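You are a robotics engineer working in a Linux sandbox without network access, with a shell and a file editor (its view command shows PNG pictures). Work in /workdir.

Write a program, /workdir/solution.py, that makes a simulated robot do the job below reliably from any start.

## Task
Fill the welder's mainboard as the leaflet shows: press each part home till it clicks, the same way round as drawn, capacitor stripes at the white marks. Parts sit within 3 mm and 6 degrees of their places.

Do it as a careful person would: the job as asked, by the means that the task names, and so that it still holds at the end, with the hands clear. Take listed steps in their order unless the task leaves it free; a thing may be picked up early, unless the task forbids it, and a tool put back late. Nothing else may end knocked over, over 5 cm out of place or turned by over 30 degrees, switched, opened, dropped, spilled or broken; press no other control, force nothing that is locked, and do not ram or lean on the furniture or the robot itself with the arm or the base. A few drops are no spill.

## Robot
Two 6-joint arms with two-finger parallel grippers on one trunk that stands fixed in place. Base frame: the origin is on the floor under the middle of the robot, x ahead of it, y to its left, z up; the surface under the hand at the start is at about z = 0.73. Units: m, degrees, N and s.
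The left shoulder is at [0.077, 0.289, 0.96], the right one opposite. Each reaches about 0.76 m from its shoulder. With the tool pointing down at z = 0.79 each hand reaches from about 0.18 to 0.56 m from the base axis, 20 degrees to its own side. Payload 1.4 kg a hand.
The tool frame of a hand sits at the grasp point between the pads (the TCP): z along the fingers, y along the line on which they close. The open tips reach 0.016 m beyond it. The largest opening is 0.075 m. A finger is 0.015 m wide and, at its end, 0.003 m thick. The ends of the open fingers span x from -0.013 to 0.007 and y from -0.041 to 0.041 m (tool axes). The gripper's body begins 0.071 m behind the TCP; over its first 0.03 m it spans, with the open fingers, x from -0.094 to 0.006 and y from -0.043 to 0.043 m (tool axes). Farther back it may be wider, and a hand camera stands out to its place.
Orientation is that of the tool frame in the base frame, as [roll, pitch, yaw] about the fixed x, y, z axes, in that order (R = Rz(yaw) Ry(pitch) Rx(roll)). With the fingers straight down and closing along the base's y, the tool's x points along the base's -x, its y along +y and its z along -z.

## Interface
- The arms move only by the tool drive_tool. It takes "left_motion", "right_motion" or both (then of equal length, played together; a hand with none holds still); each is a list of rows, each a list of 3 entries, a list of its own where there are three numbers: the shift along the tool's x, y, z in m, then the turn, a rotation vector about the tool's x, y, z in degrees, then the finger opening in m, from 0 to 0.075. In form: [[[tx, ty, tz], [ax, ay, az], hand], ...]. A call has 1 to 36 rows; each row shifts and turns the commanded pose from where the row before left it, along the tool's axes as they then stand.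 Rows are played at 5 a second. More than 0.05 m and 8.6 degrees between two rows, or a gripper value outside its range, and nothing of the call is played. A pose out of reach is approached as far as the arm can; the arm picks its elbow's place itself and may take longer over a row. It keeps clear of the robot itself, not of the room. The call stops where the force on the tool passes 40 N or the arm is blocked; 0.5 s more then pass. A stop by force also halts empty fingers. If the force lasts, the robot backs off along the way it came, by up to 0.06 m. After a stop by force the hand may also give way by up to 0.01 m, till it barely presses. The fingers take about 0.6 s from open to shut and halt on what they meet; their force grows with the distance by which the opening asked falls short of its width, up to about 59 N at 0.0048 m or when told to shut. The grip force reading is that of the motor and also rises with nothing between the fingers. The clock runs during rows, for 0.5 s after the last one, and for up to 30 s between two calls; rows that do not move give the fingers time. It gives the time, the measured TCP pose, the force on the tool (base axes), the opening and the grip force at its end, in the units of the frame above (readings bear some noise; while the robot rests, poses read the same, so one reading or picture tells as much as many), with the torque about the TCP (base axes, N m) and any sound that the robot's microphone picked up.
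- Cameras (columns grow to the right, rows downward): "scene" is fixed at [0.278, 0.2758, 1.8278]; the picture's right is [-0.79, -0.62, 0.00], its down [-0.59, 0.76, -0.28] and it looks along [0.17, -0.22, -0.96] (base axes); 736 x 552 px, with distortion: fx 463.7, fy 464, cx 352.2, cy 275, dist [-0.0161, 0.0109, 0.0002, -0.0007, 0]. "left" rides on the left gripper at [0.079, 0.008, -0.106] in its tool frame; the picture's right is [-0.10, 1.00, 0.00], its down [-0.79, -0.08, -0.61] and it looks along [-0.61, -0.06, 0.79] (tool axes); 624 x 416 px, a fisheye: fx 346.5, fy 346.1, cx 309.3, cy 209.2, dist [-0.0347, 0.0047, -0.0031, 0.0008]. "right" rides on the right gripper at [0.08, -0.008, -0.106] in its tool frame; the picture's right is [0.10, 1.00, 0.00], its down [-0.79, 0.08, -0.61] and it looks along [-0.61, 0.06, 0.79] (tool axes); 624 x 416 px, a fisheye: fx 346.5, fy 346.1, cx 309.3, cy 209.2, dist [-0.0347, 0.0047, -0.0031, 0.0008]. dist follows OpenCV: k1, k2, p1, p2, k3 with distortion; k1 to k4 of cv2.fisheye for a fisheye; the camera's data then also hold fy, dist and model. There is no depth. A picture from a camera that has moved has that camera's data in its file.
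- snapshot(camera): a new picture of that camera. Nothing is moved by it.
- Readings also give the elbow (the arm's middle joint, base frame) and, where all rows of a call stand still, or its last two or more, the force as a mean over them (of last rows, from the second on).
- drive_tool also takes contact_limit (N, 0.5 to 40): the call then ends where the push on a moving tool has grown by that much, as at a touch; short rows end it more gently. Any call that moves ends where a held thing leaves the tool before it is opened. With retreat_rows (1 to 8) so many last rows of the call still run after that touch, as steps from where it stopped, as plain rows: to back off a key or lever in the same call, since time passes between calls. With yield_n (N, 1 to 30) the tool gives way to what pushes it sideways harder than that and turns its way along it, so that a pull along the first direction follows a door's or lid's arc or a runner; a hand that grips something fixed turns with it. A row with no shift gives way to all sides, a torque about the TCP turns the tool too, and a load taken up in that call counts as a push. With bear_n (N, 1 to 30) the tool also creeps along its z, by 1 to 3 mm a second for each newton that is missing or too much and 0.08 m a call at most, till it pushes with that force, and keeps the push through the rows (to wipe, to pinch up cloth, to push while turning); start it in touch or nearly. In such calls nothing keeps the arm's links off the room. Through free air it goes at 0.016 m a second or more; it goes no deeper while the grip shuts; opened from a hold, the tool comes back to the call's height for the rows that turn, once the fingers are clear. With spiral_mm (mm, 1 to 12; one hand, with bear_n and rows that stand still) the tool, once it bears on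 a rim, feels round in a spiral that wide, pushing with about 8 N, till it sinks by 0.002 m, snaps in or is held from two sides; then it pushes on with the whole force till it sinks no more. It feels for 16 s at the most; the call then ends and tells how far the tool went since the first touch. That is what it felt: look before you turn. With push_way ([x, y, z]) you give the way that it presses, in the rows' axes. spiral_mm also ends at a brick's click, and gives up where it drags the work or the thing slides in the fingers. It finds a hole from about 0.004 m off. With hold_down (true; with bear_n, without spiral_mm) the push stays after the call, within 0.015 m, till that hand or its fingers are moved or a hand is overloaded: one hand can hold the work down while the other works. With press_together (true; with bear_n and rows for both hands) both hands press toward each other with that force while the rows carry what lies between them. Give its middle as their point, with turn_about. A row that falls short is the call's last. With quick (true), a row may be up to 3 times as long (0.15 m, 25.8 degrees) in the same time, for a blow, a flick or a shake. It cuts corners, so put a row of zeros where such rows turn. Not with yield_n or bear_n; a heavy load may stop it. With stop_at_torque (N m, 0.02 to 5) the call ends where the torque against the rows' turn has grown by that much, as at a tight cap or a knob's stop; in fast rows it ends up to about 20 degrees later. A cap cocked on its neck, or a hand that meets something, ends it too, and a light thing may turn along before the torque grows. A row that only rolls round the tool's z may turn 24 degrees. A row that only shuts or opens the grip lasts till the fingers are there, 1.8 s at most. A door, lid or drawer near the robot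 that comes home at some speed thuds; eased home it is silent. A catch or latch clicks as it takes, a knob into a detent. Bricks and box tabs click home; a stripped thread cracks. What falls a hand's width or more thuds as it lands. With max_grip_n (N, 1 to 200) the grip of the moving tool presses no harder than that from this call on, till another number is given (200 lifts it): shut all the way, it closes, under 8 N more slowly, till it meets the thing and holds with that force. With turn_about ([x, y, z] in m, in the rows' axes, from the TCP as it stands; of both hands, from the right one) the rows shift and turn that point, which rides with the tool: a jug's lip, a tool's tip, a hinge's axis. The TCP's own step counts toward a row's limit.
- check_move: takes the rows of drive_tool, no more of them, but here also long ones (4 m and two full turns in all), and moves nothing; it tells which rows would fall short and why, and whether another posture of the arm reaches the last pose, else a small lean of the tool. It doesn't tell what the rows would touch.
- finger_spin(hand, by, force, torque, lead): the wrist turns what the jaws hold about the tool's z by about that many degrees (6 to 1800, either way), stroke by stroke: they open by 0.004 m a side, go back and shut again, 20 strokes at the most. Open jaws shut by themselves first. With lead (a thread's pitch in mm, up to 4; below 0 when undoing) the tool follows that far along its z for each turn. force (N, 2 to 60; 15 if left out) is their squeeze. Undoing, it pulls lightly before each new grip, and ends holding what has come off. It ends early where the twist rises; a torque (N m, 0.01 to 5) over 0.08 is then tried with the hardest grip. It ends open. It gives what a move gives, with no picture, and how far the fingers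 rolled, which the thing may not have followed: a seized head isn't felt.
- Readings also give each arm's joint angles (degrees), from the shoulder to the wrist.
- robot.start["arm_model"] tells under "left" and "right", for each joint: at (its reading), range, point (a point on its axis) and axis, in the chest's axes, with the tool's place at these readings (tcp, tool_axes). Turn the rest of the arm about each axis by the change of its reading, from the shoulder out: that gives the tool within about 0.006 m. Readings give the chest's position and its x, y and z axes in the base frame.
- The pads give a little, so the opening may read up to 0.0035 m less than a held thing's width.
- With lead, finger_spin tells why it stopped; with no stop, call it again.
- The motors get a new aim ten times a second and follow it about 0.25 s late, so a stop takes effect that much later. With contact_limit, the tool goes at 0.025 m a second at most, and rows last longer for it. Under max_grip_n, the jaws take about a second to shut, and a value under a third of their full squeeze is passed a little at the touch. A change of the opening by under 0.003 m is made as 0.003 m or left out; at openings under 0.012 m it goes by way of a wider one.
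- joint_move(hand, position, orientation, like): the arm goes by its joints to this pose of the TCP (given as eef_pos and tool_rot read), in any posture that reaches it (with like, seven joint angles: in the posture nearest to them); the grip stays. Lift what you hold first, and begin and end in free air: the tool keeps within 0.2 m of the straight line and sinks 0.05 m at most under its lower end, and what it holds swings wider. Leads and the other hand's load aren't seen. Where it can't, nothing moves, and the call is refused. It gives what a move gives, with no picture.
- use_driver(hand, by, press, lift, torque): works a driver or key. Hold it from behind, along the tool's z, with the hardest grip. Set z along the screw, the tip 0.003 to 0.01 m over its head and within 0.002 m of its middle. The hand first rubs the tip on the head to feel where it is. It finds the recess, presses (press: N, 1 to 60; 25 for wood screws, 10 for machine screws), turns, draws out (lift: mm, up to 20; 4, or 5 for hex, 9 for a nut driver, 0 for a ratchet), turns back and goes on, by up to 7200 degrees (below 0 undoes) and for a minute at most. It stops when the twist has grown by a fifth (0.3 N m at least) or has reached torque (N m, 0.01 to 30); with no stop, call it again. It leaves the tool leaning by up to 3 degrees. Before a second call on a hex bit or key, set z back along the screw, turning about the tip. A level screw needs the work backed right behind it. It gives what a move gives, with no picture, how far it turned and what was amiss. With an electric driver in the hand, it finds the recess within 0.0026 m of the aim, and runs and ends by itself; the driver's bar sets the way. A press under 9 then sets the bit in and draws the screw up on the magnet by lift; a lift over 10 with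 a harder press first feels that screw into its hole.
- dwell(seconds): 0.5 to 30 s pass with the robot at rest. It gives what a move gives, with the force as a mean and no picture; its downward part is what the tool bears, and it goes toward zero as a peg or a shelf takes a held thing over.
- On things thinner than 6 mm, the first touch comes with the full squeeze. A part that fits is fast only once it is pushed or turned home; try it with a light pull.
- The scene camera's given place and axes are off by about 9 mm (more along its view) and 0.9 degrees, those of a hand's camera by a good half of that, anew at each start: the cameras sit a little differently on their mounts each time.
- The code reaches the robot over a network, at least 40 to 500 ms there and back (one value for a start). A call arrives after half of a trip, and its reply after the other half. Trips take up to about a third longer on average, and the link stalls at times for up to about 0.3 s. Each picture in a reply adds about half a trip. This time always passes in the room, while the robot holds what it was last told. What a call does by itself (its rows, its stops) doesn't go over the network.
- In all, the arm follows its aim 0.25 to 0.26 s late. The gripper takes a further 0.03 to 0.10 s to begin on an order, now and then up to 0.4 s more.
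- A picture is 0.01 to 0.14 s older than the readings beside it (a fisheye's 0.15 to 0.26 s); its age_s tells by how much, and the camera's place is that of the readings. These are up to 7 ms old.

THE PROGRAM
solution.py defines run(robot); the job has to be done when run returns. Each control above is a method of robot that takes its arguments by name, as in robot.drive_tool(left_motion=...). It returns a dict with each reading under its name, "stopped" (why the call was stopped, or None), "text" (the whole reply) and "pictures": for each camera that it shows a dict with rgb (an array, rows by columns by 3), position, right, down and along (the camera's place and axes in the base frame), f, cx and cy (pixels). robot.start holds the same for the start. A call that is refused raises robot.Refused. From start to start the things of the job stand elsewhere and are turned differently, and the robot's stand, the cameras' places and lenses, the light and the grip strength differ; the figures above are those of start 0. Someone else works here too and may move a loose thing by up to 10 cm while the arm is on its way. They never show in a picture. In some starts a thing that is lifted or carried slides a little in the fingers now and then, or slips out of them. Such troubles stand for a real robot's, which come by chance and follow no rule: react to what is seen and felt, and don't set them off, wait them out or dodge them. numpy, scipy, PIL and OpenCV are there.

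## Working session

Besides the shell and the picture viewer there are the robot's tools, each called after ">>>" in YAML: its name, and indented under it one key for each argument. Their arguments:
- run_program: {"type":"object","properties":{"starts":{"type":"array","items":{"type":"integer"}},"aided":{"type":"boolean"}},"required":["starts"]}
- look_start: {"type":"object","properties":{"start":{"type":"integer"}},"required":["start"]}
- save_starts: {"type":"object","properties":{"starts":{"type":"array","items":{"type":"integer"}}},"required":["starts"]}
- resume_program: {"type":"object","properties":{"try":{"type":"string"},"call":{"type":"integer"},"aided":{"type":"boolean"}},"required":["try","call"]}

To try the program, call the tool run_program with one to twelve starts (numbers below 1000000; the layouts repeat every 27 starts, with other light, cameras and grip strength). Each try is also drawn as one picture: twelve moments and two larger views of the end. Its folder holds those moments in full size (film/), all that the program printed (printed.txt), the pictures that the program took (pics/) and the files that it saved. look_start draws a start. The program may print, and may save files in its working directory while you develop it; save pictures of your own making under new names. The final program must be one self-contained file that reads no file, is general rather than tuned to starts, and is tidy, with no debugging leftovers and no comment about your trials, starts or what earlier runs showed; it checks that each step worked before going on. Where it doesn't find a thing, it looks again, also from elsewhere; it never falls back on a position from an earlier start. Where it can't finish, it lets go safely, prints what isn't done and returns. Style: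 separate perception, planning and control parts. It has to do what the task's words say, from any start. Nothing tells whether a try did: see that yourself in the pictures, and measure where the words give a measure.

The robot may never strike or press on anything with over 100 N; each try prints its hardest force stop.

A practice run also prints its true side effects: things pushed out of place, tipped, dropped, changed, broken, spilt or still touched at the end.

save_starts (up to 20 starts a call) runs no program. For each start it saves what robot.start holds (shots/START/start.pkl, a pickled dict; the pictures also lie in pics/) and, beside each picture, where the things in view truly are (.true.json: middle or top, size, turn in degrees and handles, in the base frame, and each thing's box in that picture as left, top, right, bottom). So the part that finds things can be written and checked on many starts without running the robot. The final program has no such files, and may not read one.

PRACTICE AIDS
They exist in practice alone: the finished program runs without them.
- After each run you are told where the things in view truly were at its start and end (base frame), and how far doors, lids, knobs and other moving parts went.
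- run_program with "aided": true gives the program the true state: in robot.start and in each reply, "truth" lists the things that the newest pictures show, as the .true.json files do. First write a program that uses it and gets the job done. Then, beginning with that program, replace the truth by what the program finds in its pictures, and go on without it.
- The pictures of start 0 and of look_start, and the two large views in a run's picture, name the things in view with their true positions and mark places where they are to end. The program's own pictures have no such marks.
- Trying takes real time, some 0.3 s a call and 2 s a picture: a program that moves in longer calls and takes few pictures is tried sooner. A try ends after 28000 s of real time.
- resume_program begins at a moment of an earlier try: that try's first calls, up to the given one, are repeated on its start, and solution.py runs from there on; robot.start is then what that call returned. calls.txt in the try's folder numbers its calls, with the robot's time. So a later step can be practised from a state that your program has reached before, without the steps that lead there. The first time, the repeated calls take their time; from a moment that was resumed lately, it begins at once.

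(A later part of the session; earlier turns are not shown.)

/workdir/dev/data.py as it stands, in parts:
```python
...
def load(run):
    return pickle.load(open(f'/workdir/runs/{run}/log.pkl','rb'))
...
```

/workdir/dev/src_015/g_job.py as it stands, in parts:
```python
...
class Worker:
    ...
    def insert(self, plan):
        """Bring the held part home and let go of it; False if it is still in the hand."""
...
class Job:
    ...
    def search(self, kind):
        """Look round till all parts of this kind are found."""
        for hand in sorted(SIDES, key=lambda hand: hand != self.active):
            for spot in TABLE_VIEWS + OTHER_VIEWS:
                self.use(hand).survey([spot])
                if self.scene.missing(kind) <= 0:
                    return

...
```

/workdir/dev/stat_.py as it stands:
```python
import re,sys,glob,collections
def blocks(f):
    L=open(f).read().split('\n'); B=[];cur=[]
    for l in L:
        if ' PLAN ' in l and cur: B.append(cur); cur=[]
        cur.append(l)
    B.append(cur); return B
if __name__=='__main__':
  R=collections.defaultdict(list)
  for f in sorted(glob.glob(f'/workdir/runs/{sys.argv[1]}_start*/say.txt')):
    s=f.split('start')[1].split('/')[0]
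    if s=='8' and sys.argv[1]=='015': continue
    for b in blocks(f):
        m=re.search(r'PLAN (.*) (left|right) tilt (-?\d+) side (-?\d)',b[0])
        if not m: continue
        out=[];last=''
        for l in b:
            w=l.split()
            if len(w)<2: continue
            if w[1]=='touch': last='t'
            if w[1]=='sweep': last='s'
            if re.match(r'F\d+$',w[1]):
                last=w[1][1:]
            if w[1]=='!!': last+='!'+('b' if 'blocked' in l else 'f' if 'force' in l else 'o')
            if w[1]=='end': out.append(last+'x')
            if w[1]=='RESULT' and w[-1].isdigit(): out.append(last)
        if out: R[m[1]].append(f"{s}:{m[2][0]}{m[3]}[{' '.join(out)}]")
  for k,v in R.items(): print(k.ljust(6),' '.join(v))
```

```bash
cd /workdir/dev; cat src/g_job.py; cat dv.py log.py mk.sh final.sh
```

```text
# --------------------------------------------------------------------- Job

TRAVEL, APPROACH, CREEP = 35 * MM, 12 * MM, 4 * MM
# Tool poses on the left side, as x, y, z, yaw and tilt.
PARKED = (0.32, 0.46, 0.96, 0, 0)
BOARD_VIEWS = ((0.36, 0.2, 0.96, -22, 14), (0.5, 0.1, 0.92, 0, 15))
TABLE_VIEWS = ((0.5, 0.3, 0.94, 0, 8), (0.49, 0.47, 0.94, 0, 8), (0.33, 0.46, 0.95, 0, 0), (0.34, 0.27, 0.95, 0, 0))
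OTHER_VIEWS = ((0.33, 0.08, 0.95, 0, 0), (0.46, 0.05, 0.94, 0, 5), (0.43, 0.2, 0.95, -25, 8), (0.42, 0.38, 0.96, 25, 5))
AIM_LEEWAY = np.array([1.2 * MM, 1.2 * MM, 2.5 * MM, 1.3 * DEG, 1.3 * DEG, 0.6 * DEG])
GRASP_LEEWAY = np.array([1.8 * MM, 1.8 * MM, 1.3 * MM, 2 * DEG, 2 * DEG, 2 * DEG])
# How far from its corner, along and across, a part may seem to be when it is truly there.
CORNER_LEEWAY = np.array([2.5, 5.0]) * MM
# Newtons down and toward the corner, and degrees of pitch, as a part is pressed home.
PRESSES = ((13, 1, 0), (19, 0, 0), (25, 0, 0), (25, 0, -4), (28, 0, 8), (30, 0, -4))
ROUNDS = 8


def station(hand, view):
    x, y, z, yaw, tilt = view
    return tool_pose((x, SIDES[hand] * y, z), SIDES[hand] * yaw * DEG, tilt * DEG)


def pinched(kind, grip):
    """The nearest pose in the tool's frame in which a part lies squarely between the pads."""
    axis = 2 if kind is CAPACITOR else 0
    along = grip[:3, axis]
    wanted = along * [1, 0, 1] if kind is CAPACITOR else along * [0, 1, 0]
    rotation = turn(np.cross(along, wanted / np.linalg.norm(wanted))) @ grip[:3, :3]
    return pose(apply(grip, kind.pinch) * [1, 0, 1] - rotation @ kind.pinch, rotation)


def grip_prior(kind, grip, slide, sink, pitch):
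    """How far a held part may slide between the pads, sink, and pitch about them."""
    closing, up = np.eye(3)[1], grip[:3, 2]
    frame = pose(apply(grip, kind.pinch), np.c_[np.cross(closing, up), closing, up])
    return carried(spread((slide, 0.7, sink), (1, pitch, 5 if kind is CAPACITOR else 1)), inverse(frame) @ grip)


class Dropped(Exception):
    """The part has left the fingers."""


class Worker:
    """One arm with its camera, and the part that it holds."""

    def __init__(self, robot, planner, hand):
        self.hand, self.planner, self.calibration, self.scene = hand, planner, planner.calibration, planner.scene
        self.arm = Arm(robot, hand, self.calibration)
        self.eye = Eye(robot, self.arm)
        self.kind = self.grip = self.taken = None
        self.like = ""  #dev

    def carry_level(self):
        return self.scene.table() + BOARD_HEIGHT + CARRY_HEIGHT

    def rise(self):
        """Straight up, till the fingers and what they hold are above everything."""
        arm = self.arm
        for _ in range(3):
            tool = arm.tool()
            lowest = tool[2, 3] - 16 * MM if self.kind is None else apply(tool @ self.grip, self.kind.shape.outline)[:, 2].min()
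            if lowest < self.carry_level() - 10 * MM:
                with contextlib.suppress(Halted):
                    arm.glide((shifted(tool, UP * (self.carry_level() - lowest)), APPROACH))
        arm.correction = np.eye(4)
        arm.regain_step()

    def travel(self, spot):
        """Go to a station; False if the arm is stopped on the way."""
        self.rise()
        try:
            self.arm.glide((station(self.hand, spot), TRAVEL))
        except Halted:
            return False
        return True

    def survey(self, spots):
        """Look from these stations, to place the board and the parts."""
        arm, eye, scene = self.arm, self.eye, self.scene
        self.rise()
        arm.jaw = 0
        for spot in filter(self.travel, spots):
            view = eye.look()
            if spot == BOARD_VIEWS[0]:
                eye.settle_mount(view)
                view.hold(arm.tool(), eye.mount)
            if scene.board is None:
                scene.board = view.guess_board()
            if scene.board is not None:
                self.sight_board(view, view.fit_board(scene, rough=True))
                if spot not in BOARD_VIEWS:
                    self.scan(view)

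    def scan(self, view):
        """Bring the loose parts in a view up to date; gives those that are confirmed, and the new ones."""
        search, scene = Search(view, self.scene), self.scene
        confirmed = search.update()
        return confirmed, search.discover(standing_poses(KINDS, scene.table()), search.on_mat)

    def sight_board(self, view, fit):
        """Learn the arm's errors from the board's fit in a view."""
        seen = inverse(view.mount) @ fit.frame
        if fit.likeness > 0.55 and self.calibration.sight(self.hand, self.arm.links, seen, fit.information):
            self.scene.move_board(self.calibration.board)
            view.hold(self.arm.tool(), view.mount)

    def approach(self, plan):
        """Go over a part and look; False if things have changed since the plan was made."""
        arm, scene, item = self.arm, self.scene, plan.item
        self.rise()
        arm.jaw = WIDEST
        lookout = self.planner.lookout(plan)
        arm.glide((at_height(lookout, self.carry_level() + 16 * MM), TRAVEL), (lookout, APPROACH))
        view = self.eye.look()
        self.sight_board(view, view.fit_board(scene))
        before = item.frame
        confirmed, new = self.scan(view)
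        say("look", item in confirmed, [(i.kind.name, i.frame[:3, 3].round(3)) for i in new], mmdeg(pose_error(before, item.frame)), round(float(item.likeness), 2))  #dev
        return (item in confirmed and np.linalg.norm(item.frame[:3, 3] - before[:3, 3]) < 12 * MM
                and all(np.linalg.norm(other.centre() - item.centre()) > 0.12 for other in new))

    def close_in(self, plan, height):
        """Bring the open fingers to this height over their grasp, by sight; False if they don't get there."""
        arm, item, grasp = self.arm, plan.item, plan.grasp
        item.frame = upright(item.frame[:3, 3], yaw_of(item.frame))
        goal = shifted(item.frame @ grasp.tool, UP * height)
        arm.glide((shifted(goal, UP * 4 * MM), 8 * MM))
        flat = grasp.tips < 3 * MM
        if flat and not height:
            # The fingers end at the table, so a light touch tells its height.
            arm.creep(shifted(goal, -6 * MM * UP))
            item.frame = at_height(item.frame, arm.tool()[2, 3] - grasp.tool[2, 3] + grasp.tips)
        view = self.eye.look()
        prior = spread((3, 3, 0.3 if flat else 2), (0.5, 0.5, 2))
        fit = view.fit_item(item, view.scenery(self.scene, item), prior, reach=14)
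        note("down", kind=KINDS.index(item.kind), frame=fit.frame, height=height)  #dev
        say("down", mmdeg(pose_error(arm.tool(), goal)), mmdeg(pose_error(item.frame, fit.frame)), round(float(fit.likeness), 2))  #dev
        if fit.likeness < 0.4:
            return False
        item.frame = upright(fit.frame[:3, 3], yaw_of(fit.frame))
        goal = shifted(item.frame @ grasp.tool, UP * height)
        for _ in range(4):
            if not arm.steer(goal, GRASP_LEEWAY * [1, 1, 6 if height else 1, 1, 1, 1]):
                break
        return np.linalg.norm(pose_error(arm.tool(), goal)[:2 if height else 3]) < 5 * MM

    def pick(self, plan):
        """Take hold of a part that the hand has approached; False if the fingers don't get it."""
        arm, item, grasp = self.arm, plan.item, plan.grasp
        opening = grasp.width + 2 * plan.pick.gap
        arm.jaw = min(opening, WIDEST)
        above = item.kind.size[2] + 22 * MM - grasp.tool[2, 3]
        if not (self.close_in(plan, above) and self.close_in(plan, 0)):
            return False
        grip = inverse(arm.tool()) @ item.frame
        arm.set_jaw(0)
        say("shut", round(arm.opening / MM, 1), mmdeg(pose_error(arm.tool(), item.frame @ grasp.tool)))  #dev
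        if not (grasp.width - 5 * MM if plan.place else 2 * MM) < arm.opening < grasp.width + 3 * MM:
            arm.set_jaw(opening)
            return False
        self.scene.loose.remove(item)
        arm.sounds.clear()
        self.kind = item.kind
        self.grip = self.taken = pinched(item.kind, grip) if plan.place else grip
        note("taken", kind=KINDS.index(item.kind), taken=self.taken)  #dev
        return True

    def clicked(self):
        return self.arm.sounds[-1:] == ["snap"]

    def check_hold(self):
        if self.arm.opening < 2 * MM:
            raise Dropped

    def move_part(self, *legs):
        """Move the held part; a leg is a goal pose and a step length."""
        self.arm.glide(*[(goal @ inverse(self.grip), pace) for goal, pace in legs])
        self.check_hold()

    def part(self):
        return self.arm.tool() @ self.grip

    def carry(self, goal):
        self.rise()
        self.check_hold()
        self.move_part((at_height(goal, self.carry_level()), TRAVEL))

    def let_go(self, opening):
        with contextlib.suppress(Halted):
            self.arm.set_jaw(opening)
        self.kind = self.grip = self.taken = None
        self.rise()

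    def set_down(self, plan):
        """Stand the held part on the table."""
        arm = self.arm
        self.carry(plan.spot)
        with contextlib.suppress(Halted):
            self.move_part((shifted(plan.spot, UP * 12 * MM), APPROACH))
            for _ in range(2):
                arm.steer(shifted(plan.spot, UP * 10 * MM) @ inverse(self.grip), 1.5 * GRASP_LEEWAY)
            arm.creep(shifted(plan.spot, -3 * MM * UP) @ inverse(self.grip))
            arm.bear(self.grip[:3, 3], -4 * UP, -UP, rows=3)
            arm.relax()
        part = self.part()
        self.scene.loose.append(Item(self.kind, upright((*part[:2, 3], self.scene.table()), yaw_of(part))))
        self.let_go(plan.grasp.width + 2 * plan.drop.gap)

    def observe(self, learn=False):
        """Find the held part and the board in a new picture; the arm's pose is corrected to match."""
        arm, scene = self.arm, self.scene
        self.check_hold()
        view = self.eye.look()
        board = view.fit_board(scene, extra=[Body([(self.kind.shape, HERE)], view.mount @ self.grip)])
        if board.likeness > 0.35:
            arm.correction = np.eye(4)
            if learn:
                self.sight_board(view, board)
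            arm.correction = scene.board @ inverse(board.frame) @ view.mount @ inverse(arm.tool())
        view.hold(arm.tool(), view.mount)
        self.find_held(view)
        note("observe", kind=KINDS.index(self.kind), part=view.mount @ self.grip, board=board.frame, filled=[LEAFLET.index(p) for p in scene.filled], grip=self.taken, sboard=scene.board)  #dev
        self.like = f"b{board.likeness:.2f} " + self.like  #dev

    def find_held(self, view):
        """Where the part sits between the fingers: as it was taken, unless another pose matches much better."""
        kind, others = self.kind, view.scenery(self.scene)

        def fitted(grip, leeway, reach=0):
            bodies = [Body([(kind.shape, HERE)], view.mount @ grip)] + others
            if reach:
                view.slide(bodies, 0, reach, 3)
            return view.fit(bodies, 0, grip_prior(kind, grip, *leeway), (5, 4, 2.5, 1.5, 1, 1), view.mount @ grip)

        fit = fitted(self.taken, (0.2, 3, 0.03))
        self.like = f"p{fit.likeness:.2f} {step_between(self.taken, inverse(view.mount) @ fit.frame)[2] / MM:.1f}"  #dev
        if fit.likeness < 0.7:
            pitches = (0,) if kind is FUSE else (-25, 0, 25)
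            slid = max((fitted(turned(self.taken, kind.pinch, [0, pitch * DEG, 0]), (5, 8, 0.03 if kind is FUSE else 10), 30)
                        for pitch in pitches), key=lambda fit: fit.likeness)
            self.like += f" free{slid.likeness:.2f} {mmdeg(step_between(self.taken, inverse(view.mount) @ slid.frame))[1:4]}"  #dev
            if slid.likeness > max(fit.likeness + 0.15, 0.65):
                fit, self.taken = slid, pinched(kind, inverse(view.mount) @ slid.frame)
                self.like += " SLIP"  #dev
        self.grip = inverse(view.mount) @ fit.frame

    def seat_error(self, place, point=np.zeros(3)):
        """How far a point of the held part is from where it belongs, in the board's axes."""
        return apply(inverse(self.scene.board @ place.seat) @ self.part(), point) - point

    def report(self, tag, place, entry):  #dev
        say(tag.ljust(6), (self.seat_error(place, entry.corner) / MM).round(1), (step_between(self.scene.board @ place.seat, self.part())[3:] / DEG).round(1), self.like, "SNAP" * self.clicked(), f"F{self.arm.reply[self.hand + '_force'][2]}" * (tag[0] == "F"))  #dev
        self.like = ""  #dev

    def touch_down(self, place, entry):
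        """Set the part's low corner down inside the socket."""
        arm, goal = self.arm, self.scene.board @ place.seat @ entry.frame
        for height, pace in ((20 * MM, APPROACH), (8 * MM, CREEP)):
            self.move_part((shifted(goal, UP * height + [2 * MM, 0, 0]), pace))
            self.observe()
            self.report("hover", place, entry)  #dev
        for _ in range(5):
            if not arm.nudge(self.grip, goal, 5 * MM, AIM_LEEWAY):
                break
        self.report("aim", place, entry)  #dev
        corner = apply(self.grip, entry.corner)
        arm.lower(corner, self.part()[2, 3] - goal[2, 3] + 2 * MM)
        arm.bear(corner, -2.5 * UP, -UP, rows=2)
        self.report("touch", place, entry)  #dev

    def sweep(self, place, entry):
        """Slide the part's low corner along both walls into the socket's corner; False if it isn't there."""
        arm, seat = self.arm, self.scene.board @ place.seat
        ways = [seat[:3, axis] * entry.sweep[axis] for axis in (1, 0) if entry.sweep[axis]]
        if not ways or self.clicked():
            return True
        for force in (4, 6.5):
            for way in ways:
                goal = shifted(arm.tool(), way * (way @ seat[:3, :3] @ entry.short))
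                push = force * way + 1.5 * (sum(ways) - way) * (way is not ways[0]) - 2.5 * UP
                arm.bear(apply(self.grip, entry.corner), push, way - 0.5 * UP, goal)
            self.observe()
            self.report("sweep", place, entry)  #dev
            beyond = (self.seat_error(place, entry.corner) * entry.sweep)[:2] / CORNER_LEEWAY
            if beyond.min() > -0.7 or beyond.max() > 1:
                break
        return beyond.max() < 1 and beyond.min() > -1.5

    def press(self, place, entry):
        """Right the part in its corner and press it home, harder and harder and at last rocking, till it clicks."""
        arm, seat, foot = self.arm, self.scene.board @ place.seat, self.grip[:3, 3]
        aside = seat[:3, :3] @ entry.sweep
        righted = turned(self.part(), entry.corner, pose_error(self.part(), seat)[3:])
        arm.bear(foot, -6 * UP + 2.5 * aside, -UP, righted @ inverse(self.grip), rows=8)
        self.report("F6", place, entry)  #dev
        for force, share, pitch in PRESSES:
            if self.clicked() or np.abs(self.seat_error(place)[:2]).max() > (7 + 0.4 * force) * MM:
                break
            force = min(force, arm.strength(foot) * (1.3 if pitch > 0 else 1))
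            rocked = turned(arm.tool(), foot, seat[:3, 0] * pitch * DEG)
            arm.bear(foot, -force * UP + share * aside, -UP, rocked if pitch else None)
            self.report(f"F{force:.0f}", place, entry)  #dev
        arm.relax()

    def seat(self, place, entry):
        """One try at a socket; a part that springs out again is pressed once more."""
        with contextlib.suppress(Halted):
            self.touch_down(place, entry)
            if self.sweep(place, entry):
                self.press(place, entry)
        with contextlib.suppress(Halted):
            if self.arm.sounds[-2:] == ["snap", "pop"]:
                self.press(place, entry)
        return self.clicked()

    def insert(self, plan):
        """Bring the held part home and let go of it; False if it is still in the hand."""
        place = plan.place
        self.carry(self.scene.board @ place.seat)
        self.observe(learn=True)
        for attempt in range(len(ENTRIES)):
            if self.seat(place, Entry(place.kind, plan.side, attempt)):
                say("RESULT", place.label, attempt)  #dev
                self.scene.filled.append(place)
                self.let_go(plan.grasp.width + 2 * plan.drop.gap)
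                if self.clicked():
                    return True
                self.scene.filled.remove(place)
                raise Dropped
            self.observe()  #dev
            self.report("end", place, Entry(place.kind, plan.side, attempt))  #dev
            self.rise()
            self.observe()
        return False


class Job:
    def __init__(self, robot):
        self.scene = Scene()
        self.planner = Planner(Calibration({hand: Chain(robot.start, hand) for hand in SIDES}), self.scene)
        self.workers = {hand: Worker(robot, self.planner, hand) for hand in SIDES}
        self.active = None

    def use(self, hand):
        """Only one arm at a time is over the table."""
        if self.active not in (None, hand):
            self.workers[self.active].travel(PARKED)
        self.active = hand
        return self.workers.get(hand)

    def begin(self):
        for hand, worker in self.workers.items():
            worker.arm.jump(worker.arm.reach(station(hand, PARKED))[0])
        for hand in reversed(SIDES):
            self.use(hand).survey(BOARD_VIEWS + TABLE_VIEWS)
        say("missing", {kind.name: self.scene.missing(kind) for kind in KINDS if self.scene.missing(kind)})  #dev
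        note("layout", board=self.scene.board, loose=[(KINDS.index(i.kind), i.frame) for i in self.scene.loose])  #dev

    def search(self, kind):
        """Look round till all parts of this kind are found."""
        for hand in sorted(SIDES, key=lambda hand: hand != self.active):
            for spot in TABLE_VIEWS + OTHER_VIEWS:
                self.use(hand).survey([spot])
                if self.scene.missing(kind) <= 0:
                    return

    def carry_out(self, plan):
        """Follow a plan; True if it ends with the part home."""
        worker = self.use(plan.hand)
        if not worker.approach(plan):
            return False
        self.planner.failed.append(plan)
        if not worker.pick(plan):
            return False
        if plan.place is None:
            self.planner.failed.pop()
            worker.set_down(plan)
        elif worker.insert(plan):
            return True
        else:
            say("RESULT", plan.place.label, "put back")  #dev
            worker.set_down(self.planner.put_back(plan))
        return False

    def fill(self, place):
        """Bring a part into this place; False if that fails in every round."""
        self.planner.failed.clear()
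        if place.kind is COVER and self.scene.filled != LEAFLET[:LEAFLET.index(place)]:
            return False
        for _ in range(ROUNDS):
            if self.scene.missing(place.kind) > 0:
                say("search")  #dev
                self.search(place.kind)
            plan = self.planner.plan(place)
            if plan is None:
                say("RESULT", place.label, "no plan")  #dev
                return False
            say("PLAN", place.label, plan.hand, "tilt", round(plan.grasp.tilt / DEG), "side", plan.side, "cost", round(plan.cost, 1), plan.item.frame[:3, 3].round(3), "DETOUR" * (plan.place is None))  #dev
            try:
                if self.carry_out(plan):
                    return True
            except (Dropped, Halted) as trouble:
                say("RESULT", place.label, type(trouble).__name__)  #dev
                worker = self.workers[plan.hand]
                if worker.kind and worker.arm.opening > 2 * MM:
                    with contextlib.suppress(Dropped, Halted):
                        worker.set_down(self.planner.put_back(plan) if plan.place else plan)
                worker.let_go(max(worker.arm.jaw, WIDEST / 2))
        return False


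def run(robot):
    job = Job(robot)
    job.begin()
    undone = [place.label for place in LEAFLET if not job.fill(place)]
    job.use(None)
    print("Not seated: " + ", ".join(undone) if undone else "All parts are seated.")


ROUNDS = 4
_fill = Job.fill
def _limited(self, place):
    if _N[0] > 1150:
        return False
    return _fill(self, place)
Job.fill = _limited


import pickle as _pk, time as _time, traceback as _tb
_LOG=[]; _N=[0]
def note(tag,**k): _LOG.append((tag,_N[0],k))
_TXT=[]
np.set_printoptions(suppress=True,linewidth=200,legacy='1.25') if int(np.__version__[0])>1 else np.set_printoptions(suppress=True,linewidth=200)
def mmdeg(error): return (error * np.repeat([1 / MM, 1 / DEG], 3)).round(1)
def say(*a):
    _TXT.append(f'{_N[0]:4d} '+' '.join(map(str,a)))
    with open('say.txt','a') as f: f.write(_TXT[-1]+'\n')
class _Rec:
    def __init__(s,robot): s.r=robot; s.start=robot.start; s.Refused=robot.Refused
    def __getattr__(s,name):
        def call(**k):
            rep=getattr(s.r,name)(**k); _N[0]+=1
            note('call',name=name,args=k,reply={a:({c:{x:y for x,y in p.items() if x!='rgb'} for c,p in b.items()} if a=='pictures' and b else b) for a,b in rep.items()})
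            return rep
        return call
_view=Eye.view
def _v(s,data):
    v=_view(s,data); v.n=_N[0]; note('view',hand=s.arm.hand,tool=s.arm.tool(),mount=s.mount,opening=s.arm.opening,links=s.arm.links,joints=s.arm.joints,command=s.arm.command); return v
Eye.view=_v
_run=run
def run(robot):
    t=_time.process_time()
    try: _run(_Rec(robot))
    finally:
        _pk.dump((robot.start,_LOG),open('log.pkl','wb')); print('cpu',round(_time.process_time()-t),' '.join(l.split('RESULT')[1].strip().replace(' ',':') for l in _TXT if 'RESULT' in l and not l.endswith(' 0')))
#!/bin/bash
# usage: mk.sh [extra files]  -> dev build of solution.py
cd /workdir/dev; cat src/*.py "$@" log.py > ../solution.py; python3 -m py_compile ../solution.py
#!/bin/bash
cd /workdir/dev; cat src/*.py | grep -v '#dev$' > ../solution.py; python3 -m py_compile ../solution.py
```

```bash
cd /workdir; ls; ls dev; ls runs 2>/dev/null | head -30
```

```text
__pycache__
dev
pics
runs
shots
solution.py
start0
ba.pkl
ba.py
base_explore.py
bl.py
bl2.py
blk.py
boardP.pkl
boardviews.py
cam.py
cm.py
data.py
dv.py
errfit.py
exp1.py
exp2.py
exp3.py
exp4.py
exp5.py
exp6.py
exp7.py
fake.py
ff2.py
ff3.py
ff3.txt
final.sh
fingerFR.pkl
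fingerP.pkl
fingerP2.pkl
fitboard.py
fitboard.txt
fitfinger.py
fitparts.py
fr.py
handm.py
he006.pkl
jt.py
keys.py
kin.py
lay0.pkl
lay1.pkl
lay2.pkl
lay3.pkl
lay4.pkl
lay5.pkl
leaf.py
lib.py
log.py
logs.py
mk.sh
models.py
ortho.png
ortho.py
ov.py
ov2.py
pairs.pkl
partP.pkl
partV.pkl
partm.py
partviews.py
partzoom.py
pfit.py
pl1.py
pl2.py
pl3.py
pl4.py
pl5.py
pm.py
pp
pv.pkl
pv.py
rs.py
rs2.py
sfm.py
sl.py
sol_015.py
src
src_013
src_015
stat_.py
sv.pkl
sv1.py
sv2.py
sv3.py
sv4.py
sv5.py
sv6.py
t1.py
t10.py
t2.py
t3.py
t4.py
t5.py
t6.py
t7.py
t8.py
t9.py
tr.py
tr2.py
tt.py
tt2.py
002_start1
003_start0
004_start0
005_start0
006_start0
006_start1
006_start4
007_start0
007_start2
007_start5
008_start0
008_start1
008_start2
009_start0
009_start1
009_start2
009_start3
009_start4
009_start5
010_start0
010_start1
010_start3
010_start4
011_start0
011_start1
011_start3
011_start4
012_start0
013_start0
013_start1
```

```bash
cd /workdir/dev; for f in lib.py data.py logs.py tr.py ov.py ov2.py blk.py fake.py; do echo "=== $f"; cat $f; done
```

```text
=== lib.py
import glob,pickle,sys
for _f in sorted(glob.glob('/workdir/dev/src/*.py')): exec(compile(open(_f).read(),_f,'exec'))
from data import *
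np.set_printoptions(precision=2,suppress=True,linewidth=220)
=== data.py
import pickle,numpy as np,cv2
def load(run):
    return pickle.load(open(f'/workdir/runs/{run}/log.pkl','rb'))
def bgr(p): return np.ascontiguousarray(p['rgb'][:,:,::-1])
def montage(ims,n,f='/tmp/a.png'):
    h=max(i.shape[0] for i in ims);w=max(i.shape[1] for i in ims)
    ims=[cv2.copyMakeBorder(i,0,h-i.shape[0],0,w-i.shape[1],0) for i in ims]
    while len(ims)%n: ims.append(np.zeros_like(ims[0]))
    cv2.imwrite(f,np.vstack([np.hstack(ims[i:i+n]) for i in range(0,len(ims),n)]))
def plot(series,W=300,H=260,title='',dots=True,xl=None,yl=None):
    im=np.full((H,W,3),255,np.uint8); X=np.concatenate([s[0] for s in series]); Y=np.concatenate([s[1] for s in series])
    x0,x1=xl or (X.min(),X.max()); y0,y1=yl or (Y.min(),Y.max()); cols=[(200,0,0),(0,0,220),(0,150,0),(200,0,200),(0,150,200),(150,150,0),(0,0,0),(120,120,120)]
    f=lambda x,y:(int(8+(x-x0)/(x1-x0+1e-12)*(W-16)),int(H-8-(y-y0)/(y1-y0+1e-12)*(H-26)))
    cv2.line(im,f(x0,0),f(x1,0),(200,200,200)); cv2.line(im,f(0,y0),f(0,y1),(200,200,200))
    for k,(x,y) in enumerate(series):
        P=np.array([f(*p) for p in zip(x,y)]); cv2.polylines(im,[P],False,cols[k%8],1,cv2.LINE_AA)
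        if dots:
            for p in P: cv2.circle(im,tuple(int(a) for a in p),1,cols[k%8],-1)
    cv2.putText(im,f'{title} x{x0:.1f}..{x1:.1f} y{y0:.2f}..{y1:.2f}',(2,11),0,.38,(0,0,0)); cv2.rectangle(im,(0,0),(W-1,H-1),(0,0,0)); return im
=== logs.py
from lib import *
import os
def views(run):
    st,L=load(run); out=[]
    P=[p for p in sorted(glob.glob(f'/workdir/runs/{run}/pics/*.png'),key=lambda p:int(os.path.basename(p).split('_')[0])) if not os.path.basename(p).startswith('000')]
    calls={n:k for t,n,k in L if t=='call'}; shots=[n for n in calls if calls[n]['name']=='snapshot']
    P=P[len(P)-len(shots):]; files=dict(zip(shots,P))
    for t,n,k in L:
        if t=='view' and n in files: out.append(dict(k,n=n,run=run,file=files[n]))
    return st,L,out
def mkview(st,v,tool=None,mount=None,_c={}):
    h=v['hand']; key=(v['run'],h)
    if key not in _c: _c[key]=(Lens(st['pictures'][h]),Gripper(h))
    lens,g=_c[key]
    return View(lens,np.ascontiguousarray(cv2.imread(v['file'])[:,:,::-1]),v['tool'] if tool is None else tool,v['mount'] if mount is None else mount,g.pieces(v['opening']))
def up(a): return np.clip(a,0,255).astype(np.uint8)[::-1,::-1,::-1]
=== tr.py
from ov import *
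NM={'bus capacitor':CAPACITOR,'auxiliary transformer':TRANSFORMER,'mains choke':CHOKE,'plug-in relay':RELAY,'diode bridge':BRIDGE,'clip-on heat sink':HEAT_SINK,'gate driver card':CARD,'board fuse':FUSE,'fuse cover':COVER,'snubber capacitor':SNUBBER}
TB=upright((.528,.02,.7605),-90*DEG)
def truths(run):
    st,L=load(run); out={}
    for t,n,k in L:
        if t=='call' and k['name']=='snapshot' and 'truth' in k['reply']: out[n]=k['reply']['truth']
    return out
if __name__=='__main__':
  for s in (0,1,3,4):
    run=f'011_start{s}'; st,O=obs(run); T=truths(run)
    if s==0: print(T[O[3]['n']][:2] if isinstance(T[O[3]['n']],list) else T[O[3]['n']])
    print({o['name'] for t in T.values() for o in t})
    R={}
    for o in O:
        kind=KINDS[o['kind']]; est=TB@inverse(o['board'])@o['part']; c=apply(est,kind.middle); cam=(TB@inverse(o['board']))[:3,3]
        C=[t for t in T[o['n']] if NM.get(t['name']) is kind]
        if not C: continue
        t=min(C,key=lambda t:np.linalg.norm(t['centre']-c)); d=(c-t['centre'])*1e3
        if np.linalg.norm(d)>20: continue
        ray=(c-cam)/np.linalg.norm(c-cam); side=np.cross(UP,ray); side/=np.linalg.norm(side)
        R.setdefault(kind.name,[]).append([d@ray,d@side,d@np.cross(ray,side),yaw_of(est)/DEG-t['yaw'],lean_of(est)/DEG-t['tilt']])
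    for k,v in R.items(): print(s,k.ljust(14),len(v),np.median(v,0),np.std(v,0))
=== ov.py
from logs import *
def obs(run):
    st,L,V=views(run); byn={v['n']:v for v in V}; out=[]
    for t,n,k in L:
        if t=='observe' and n in byn: out.append(dict(byn[n],**k))
    return st,out
def edges(w,bodies,win,z=3):
    x0,y0,x1,y1=win
    im=cv2.resize(np.clip(w.image[y0:y1,x0:x1],0,255).astype(np.uint8),None,fx=z,fy=z,interpolation=cv2.INTER_CUBIC)
    w.lens.rays.setdefault(z,None)
    if w.lens.rays[z] is None: w.lens.rays[z]=w.lens.grid(z)
    r=Rendering(w.lens,bodies,np.array(win),w.up,z); P=r.patch
    e=np.zeros(P.shape,bool); e[1:]|=P[1:]!=P[:-1]; e[:,1:]|=P[:,1:]!=P[:,:-1]
    o=im.copy(); own=r.owners[P]; o[e]=(0,255,255); o[e&(own==0)]=(255,0,255)
    g=lambda a:(255*(a/255.)**.7).astype(np.uint8)
    return up(g(im)),up(g(o))
def bodies_of(w,o):
    sc=Scene(); sc.filled=[LEAFLET[i] for i in o['filled']]
    return [Body([(KINDS[o['kind']].shape,HERE)],o['part']),Body(sc.board_pieces(),o['board']),w.hand]
def show(st,o,half=(80,70),z=3):
    w=mkview(st,o); b=bodies_of(w,o); c=w.lens.project(apply(o['part'],[0,0,.012])).astype(int)
    c=np.clip(c,half,w.lens.size-half); return edges(w,b,np.r_[c-half,c+half],z)
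if __name__=='__main__':
    ims=[]
    for a in sys.argv[1:]:
        s,n=a.split(':'); st,O=obs(s if '_' in s else f'010_start{s}'); o=min(O,key=lambda o:abs(o['n']-int(n))); print(o['n'],KINDS[o['kind']].name); ims+=show(st,o)
    montage(ims,4)
=== ov2.py
from tr import *
ims=[]
for a in sys.argv[1:]:
    s,n=a.split(':'); st,O=obs(s); o=min(O,key=lambda o:abs(o['n']-int(n))); w=mkview(st,o); print(o['n']); ims.append(edges(w,bodies_of(w,o),w.whole,1)[1])
montage(ims,3)
=== blk.py
import sys; sys.path.insert(0,'/workdir/dev')
from stat_ import blocks
run=sys.argv[1]
for a in sys.argv[2:]:
    s,lab,*k=a.split(':')
    B=[b for b in blocks(f'/workdir/runs/{run}_start{s}/say.txt') if f' PLAN {lab} l' in b[0] or f' PLAN {lab} r' in b[0]]
    B=[b for b in B if len(b)>3]
    for i,b in enumerate(B):
        if not k or str(i) in k[0]: print('==',s); print('\n'.join(l[:150].replace('; the commanded pose is now the measured one','') for l in b))
=== fake.py
# toy simulator for smoke tests: python3 fake.py START
import sys,pickle,os; sys.path.insert(0,'/workdir'); import solution as S, numpy as np, cv2
from solution import *
from scipy.spatial.transform import Rotation
class Fake:
    Refused=ValueError
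    def __init__(s,n):
        st=pickle.load(open(f'/workdir/shots/{n}/start.pkl','rb')); lay=pickle.load(open(f'/workdir/dev/lay{n}.pkl','rb')); s.rng=np.random.default_rng(n)
        s.board=lay[-1]; s.parts=[[KINDS[k],upright((*f[:2,3],.73),yaw_of(f))] for k,f in lay[:-1]]
        s.ch={h:Chain(st,h) for h in SIDES}; s.q={h:s.ch[h].read(st,h) for h in SIDES}; s.c=dict(s.q); s.aim={h:s.ch[h].forward(s.q[h]) for h in SIDES}
        s.op={h:.075 for h in SIDES}; s.held={h:None for h in SIDES}; s.st=st; s.lens={h:Lens(st['pictures'][h]) for h in SIDES}; s.g={h:Gripper(h) for h in SIDES}; s.mount={}; s.text=''; s.home=set(); s.hook=None
        for h in SIDES:
            d=st['pictures'][h]; s.mount[h]=inverse(pose(d['position'],np.array([d['right'],d['down'],d['along']]).T))@read_pose(st,h)
        s.start=dict(st); s.start['pictures']={h:s.pic(h) for h in SIDES}
    def pic(s,h):
        C=s.ch[h].forward(s.q[h])@inverse(s.mount[h]); I=inverse(C); sc=Scene()
        B=[Body(sc.board_pieces()+[(CRADLE,HERE)],I@s.board),Body(s.g[h].pieces(s.op[h]),s.mount[h])]+[Body([(k.shape,HERE)],I@f) for k,f in s.parts]
        r=Rendering(s.lens[h],B,np.array([0,0,624,416]),C[2,:3],2); im=r.paint(r.colours)+s.rng.normal(0,2,(416,624,3))
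        return dict(s.st['pictures'][h],rgb=np.clip(im,0,255).astype(np.uint8))
    def rep(s,pics=None):
        o=dict(stopped=None,text=s.text,pictures=pics or {}); s.text=''
        for h in SIDES:
            T=s.ch[h].forward(s.q[h]); o.update({h+'_eef_pos':T[:3,3].round(4),h+'_tool_rot':Rotation.from_matrix(T[:3,:3]).as_euler('xyz',degrees=True).round(1),h+'_joint angles':np.insert(np.degrees(s.q[h]),2,0).round(1),h+'_opening':s.op[h],h+'_force':[0,0,0],h+'_finger_force':0})
        return o
    def step(s,h,w):
        s.c[h]=s.ch[h].reach(s.aim[h],s.c[h])[0]; e=s.c[h]-s.q[h]; q=s.c[h]-np.clip(e,*(FRICTION-np.array([[-1],[1]])*PLAY[0])); H=s.held[h]
        if H:
            p=s.parts[H[0]]; old=s.ch[h].forward(s.q[h])@H[1]; P=s.ch[h].forward(q)@H[1]; floor=.73; inside=False
            for pl in LEAFLET:
                d=step_between(s.board@pl.seat,old)
                if pl.kind is p[0] and np.abs(d[:2]).max()<.015:
                    inside=np.abs(d[:2]).max()<.0012 or d[2]<p[0].rim-p[0].home-.001; floor=s.board[2,3]+(p[0].home if inside else p[0].rim); seat=s.board@pl.seat
            if P[2,3]<floor:
                if inside and P[2,3]<floor-.03 and H[0] not in s.home: s.text+='heard: snap'; s.home.add(H[0])
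                P=shifted(old,UP*(floor-old[2,3]))
                if inside: P[:2,3]=seat[:2,3]
                q=s.ch[h].reach(P@inverse(H[1]),s.q[h])[0]
            p[1]=P
        s.q[h]=q; T=s.ch[h].forward(q)
        if H and w>s.op[h]: s.held[h]=H=None
        if not H:
            s.op[h]=w
            for i,(k,f) in enumerate(s.parts):
                G=inverse(T)@f; width=k.size[0] if k is CAPACITOR else k.size[np.argmax(np.abs(G[1,:3]))]
                if np.linalg.norm(apply(G,k.middle))<.022 and w<width:
                    G[1,3]-=apply(G,k.middle)[1]; s.held[h]=(i,G); s.op[h]=width-.001; s.parts[i][1]=T@G
        if s.hook: s.hook(s,h)
    def drive_tool(s,**k):
        for h in SIDES:
            for a,b,w in k.get(h+'_motion',[]):
                assert np.linalg.norm(a)<=.05 and np.linalg.norm(b)<=8.6 and 0<=w<=.075
                s.aim[h]=s.aim[h]@pose(a,turn(np.radians(b))); s.step(h,w)
        return s.rep()
    def joint_move(s,hand,position,orientation,like):
        s.aim[hand]=pose(position,Rotation.from_euler('xyz',orientation,degrees=True).as_matrix()); s.c[hand]=np.radians(like)[JOINTS]; s.step(hand,s.op[hand]); return s.rep()
    def dwell(s,seconds): return s.rep()
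    def check_move(s,**k): return s.rep()
    def snapshot(s,camera): return s.rep({camera:s.pic(camera)})
if __name__=='__main__':
    os.chdir('/tmp'); S.run(Fake(int(sys.argv[1])))
```

```bash
cd /workdir/dev; cat > /tmp/q.py <<'E'
import sys; sys.path.insert(0,'/workdir/dev')
from data import *
import re
for s in range(5,17):
    st,L=load(f'015_start{s}')
    C=[(n,k) for t,n,k in L if t=='call']
    for i,(n,k) in enumerate(C):
        r=k['reply']
        if r.get('stopped') and not re.search('blocked|force',r['stopped']) or 'thud' in r.get('text',''):
            h='left' if 'left_motion' in k['args'] else 'right'
            p=C[i-1][1]['reply']
            print(s,n,r['stopped'],re.findall('heard:.*',r['text']),len(k['args'].get(h+'_motion',[])),p.get(h+'_opening'),p.get(h+'_finger_force'),p.get(h+'_eef_pos'),'->',r.get(h+'_eef_pos'),r.get(h+'_opening'),p.get('clock'),r.get('clock'))
E
python3 /tmp/q.py; python3 blk.py 015 5:C5 6:C5 | head -70
```

```text
5 643 stopped in row 11 (right hand): the held thing left the tool; the commanded pose is now the measured one [] 12 0.0434 56.2 [0.5439, -0.265, 0.7507] -> [0.5458, -0.265, 0.8539] 0.0 1407.5 1411.2
7 566 None ['heard: thud, thud'] 3 0.0331 51.5 [0.5836, 0.038, 0.9461] -> [0.5653, 0.0467, 0.8878] 0.0371 1048.7 1049.9
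12 530 stopped in row 11 (right hand): the held thing left the tool; the commanded pose is now the measured one [] 12 0.0359 58.9 [0.5633, -0.2559, 0.7585] -> [0.5619, -0.2555, 0.8562] 0.0 1050.6 1053.8
15 553 stopped in row 10 (right hand): the held thing left the tool; the commanded pose is now the measured one [] 12 0.0358 55.6 [0.5426, -0.3419, 0.7448] -> [0.5446, -0.3426, 0.8364] 0.0 1005.6 1008.6
== 5
 249 PLAN C5 right tilt 40 side 1 cost 2.2 [ 0.392 -0.206  0.725] 
 251 look True [] [ 1.6  0.7  0.8  1.7 -1.2  0.8] 0.91
 253 down [ 1.3  0.6 -1.8  0.4 -0.4  0. ] [ 2.3  0.7 -1.7  0.4  0.8  1. ] 0.87
 257 down [ 0.2 -0.3 -4.1 -0.1 -0.  -0.1] [-3.   0.1  1.3 -0.6  3.5 -0.4] 0.85
 259 shut 39.1 [-0.8  0.4 -0.2 -0.3 -0.6 -0. ]
 264 hover  [-6.4 -1.9 29.7] [-9.7  4.4  0.9] b0.64 p0.80 0.1  
 266 hover  [-3.1 -2.9 12.2] [-10.1   2.9  -0.1] b0.57 p0.87 0.2  
 267 aim    [-4.9 -4.  10. ] [-10.5   3.3   0. ]   
 269 touch  [-3.6 -4.9  4.5] [-10.9   3.   -0. ]   
 272 sweep  [ 0.3 -1.9  1.9] [-11.5   2.1  -0.5] b0.60 p0.88 0.2  
 273 F6     [-0.8 -2.   2.2] [ 0.1  0.2 -0.1]   F4.1
 274 F13    [-0.2 -3.9  0.2] [-0.2 -0.1  0.1]   F15.9
 275 !! stopped in row 7 (right hand): the arm was blocked []
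 276 end    [-0.1 -0.5  2.5] [0.5 0.4 0.3] b0.51 p0.88 0.2  
 284 hover  [-1.3 -8.6 24.2] [-10.4   3.3   0.8] b0.62 p0.82 0.1  
 286 hover  [-6.8 -3.5 14.1] [-9.7  3.3 -0.4] b0.57 p0.86 0.2  
 287 aim    [-6.2 -6.7 10.8] [-10.6   3.1  -0.2]   
 289 touch  [-4.4 -8.3  4.9] [-11.    2.4  -0. ]   
 292 sweep  [ 0.3 -1.8  1.8] [-11.2   2.   -0.4] b0.58 p0.88 0.3  
 293 F6     [-1.1 -1.7  2.3] [ 0.2  0.  -0.1]   F3.0
 294 F13    [-0.5 -3.8 -0.1] [-0.2 -0.3  0.2]   F17.6
 295 F19    [ 1.7 -7.4 -3.2] [-0.8 -0.9  0.4]   F24.2
 296 !! stopped in row 7 (right hand): the arm was blocked []
 297 end    [ 0.1 -0.7  2.6] [ 0.6 -0.  -0.3] b0.51 p0.88 0.2  
 305 hover  [-2.1 -0.5 24.4] [-9.8  4.5  0.8] b0.65 p0.80 0.1  
 307 hover  [-2.1 -0.9 13.1] [-10.4   2.7  -0.1] b0.57 p0.86 0.2  
 308 aim    [-3.8 -1.6  9.1] [-10.6   2.9   0.1]   
 310 touch  [-3.3 -3.8  3.5] [-10.9   2.5   0.1]   
 313 sweep  [ 0.4 -2.   2. ] [-11.5   1.9  -0.6] b0.59 p0.88 0.3  
 314 F6     [-0.6 -1.8  2.2] [ 0.3  0.  -0.3]   F3.3
 315 F13    [-0.2 -3.7 -0.2] [-0.  -0.3 -0. ]   F16.7
 316 F19    [ 2.7 -6.7 -3.2] [-0.5 -1.   0.1]   F24.0
 317 !! stopped in row 7 (right hand): the arm was blocked []
 318 end    [-0.1 -0.5  2.5] [0.9 0.2 0.2] b0.54 p0.87 0.2  
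 324 RESULT C5 put back
== 5
 334 PLAN C5 left tilt 20 side -1 cost 0.0 [0.36  0.042 0.729] 
 337 look True [] [ 1.9 -3.1  1.9  0.5 -0.5  1.4] 0.88
 339 down [-7.5 -0.9 -4.9 -0.   0.8 -0.3] [ 0.4 -1.   0.   0.1 -1.2 -0.4] 0.89
 343 down [-5.2  0.7 -5.6 -0.   0.7 -0.3] [ 0.4  0.2 -0.2  0.2 -1.7 -0.4] 0.92
 346 shut 39.1 [-0.6 -1.1  0.9 -0.6 -0.6 -0. ]
 351 hover  [ 2.5  1.3 29.1] [-9.3 -3.7  0.8] b0.74 p0.87 -2.1  
 353 hover  [ 4.6  0.9 18.1] [-9.3 -3.6  0.2] b0.75 p0.85 -1.7  
 354 aim    [ 3.1 -3.5  7.3] [-10.7  -3.1   0.1]   
 356 touch  [ 0.8 -3.4  4.2] [-11.   -2.8   0.2]   
 359 sweep  [-0.5  0.5  3.4] [-11.8  -3.3  -0.6] b0.75 p0.85 -2.0  
 360 F6     [0.4 0.2 1.5] [ 0.   0.3 -0.1]   F2.2
 361 F13    [-0.3 -0.4 -1.4] [-0.3  0.3  0. ]   F14.5
 362 heard  snap
 362 F19    [-1.6 -0.9 -3.7] [-0.6  0.1  0.1]  SNAP F21.0
 363 RESULT C5 0
== 6
 274 PLAN C5 right tilt 35 side 1 cost 1.2 [ 0.401 -0.174  0.724] 
 276 look True [] [-2.   0.   0.3  0.9 -0.2  1.5] 0.89
 278 down [ 1.5  0.2 -0.5  0.1 -0.5 -0.1] [-0.6 -0.2 -0.4 -1.5  3.9 -0.5] 0.87
 280 down [ 1.   0.  -2.8  0.1 -0.5  0.2] [-0.5 -1.4  1.6 -1.3  3.1 -0.3] 0.8
 281 shut 39.0 [ 0.1 -1.2 -1.2  0.2 -0.4 -0. ]
 286 hover  [-4.6 -2.7 24.8] [-16.1   3.4   0.3] b0.71 p0.62 0.1 free0.79 [-0.  -0.7 -6.6] SLIP  
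 288 hover  [-2.1 -3.9  4.6] [-10.3   3.5   0.1] b0.67 p0.82 -0.1  
 293 aim    [-2.  -2.9  5.5] [-10.2   3.7  -0.3]   
 295 touch  [-3.7 -5.4  3.3] [-10.3   3.5  -0. ]   
 298 sweep  [ 0.4 -1.6  1.8] [-10.1   2.8   0. ] b0.66 p0.81 0.1  
 299 F6     [-0.5 -1.7  1.8] [0.  0.3 0.1]   F2.8
 300 F13    [-0.6 -3.7 -1.8] [-0.1  0.1  0.3]   F15.5
 301 F19    [ 2.  -6.8 -5.7] [-0.7 -0.4  0.5]   F22.5
 302 !! stopped in row 7 (right hand): the arm was blocked []
 303 end    [-1.  -0.2  1. ] [1.1 1.7 0.9] b0.54 p0.83 -0.2  
 310 hover  [-3.5 -7.6 24. ] [-9.9  2.2 -1.4] b0.68 p0.86 -0.1  
 312 hover  [-4.9 -6.9 10.9] [-10.1   4.6   1.3] b0.67 p0.83 -0.0  
```

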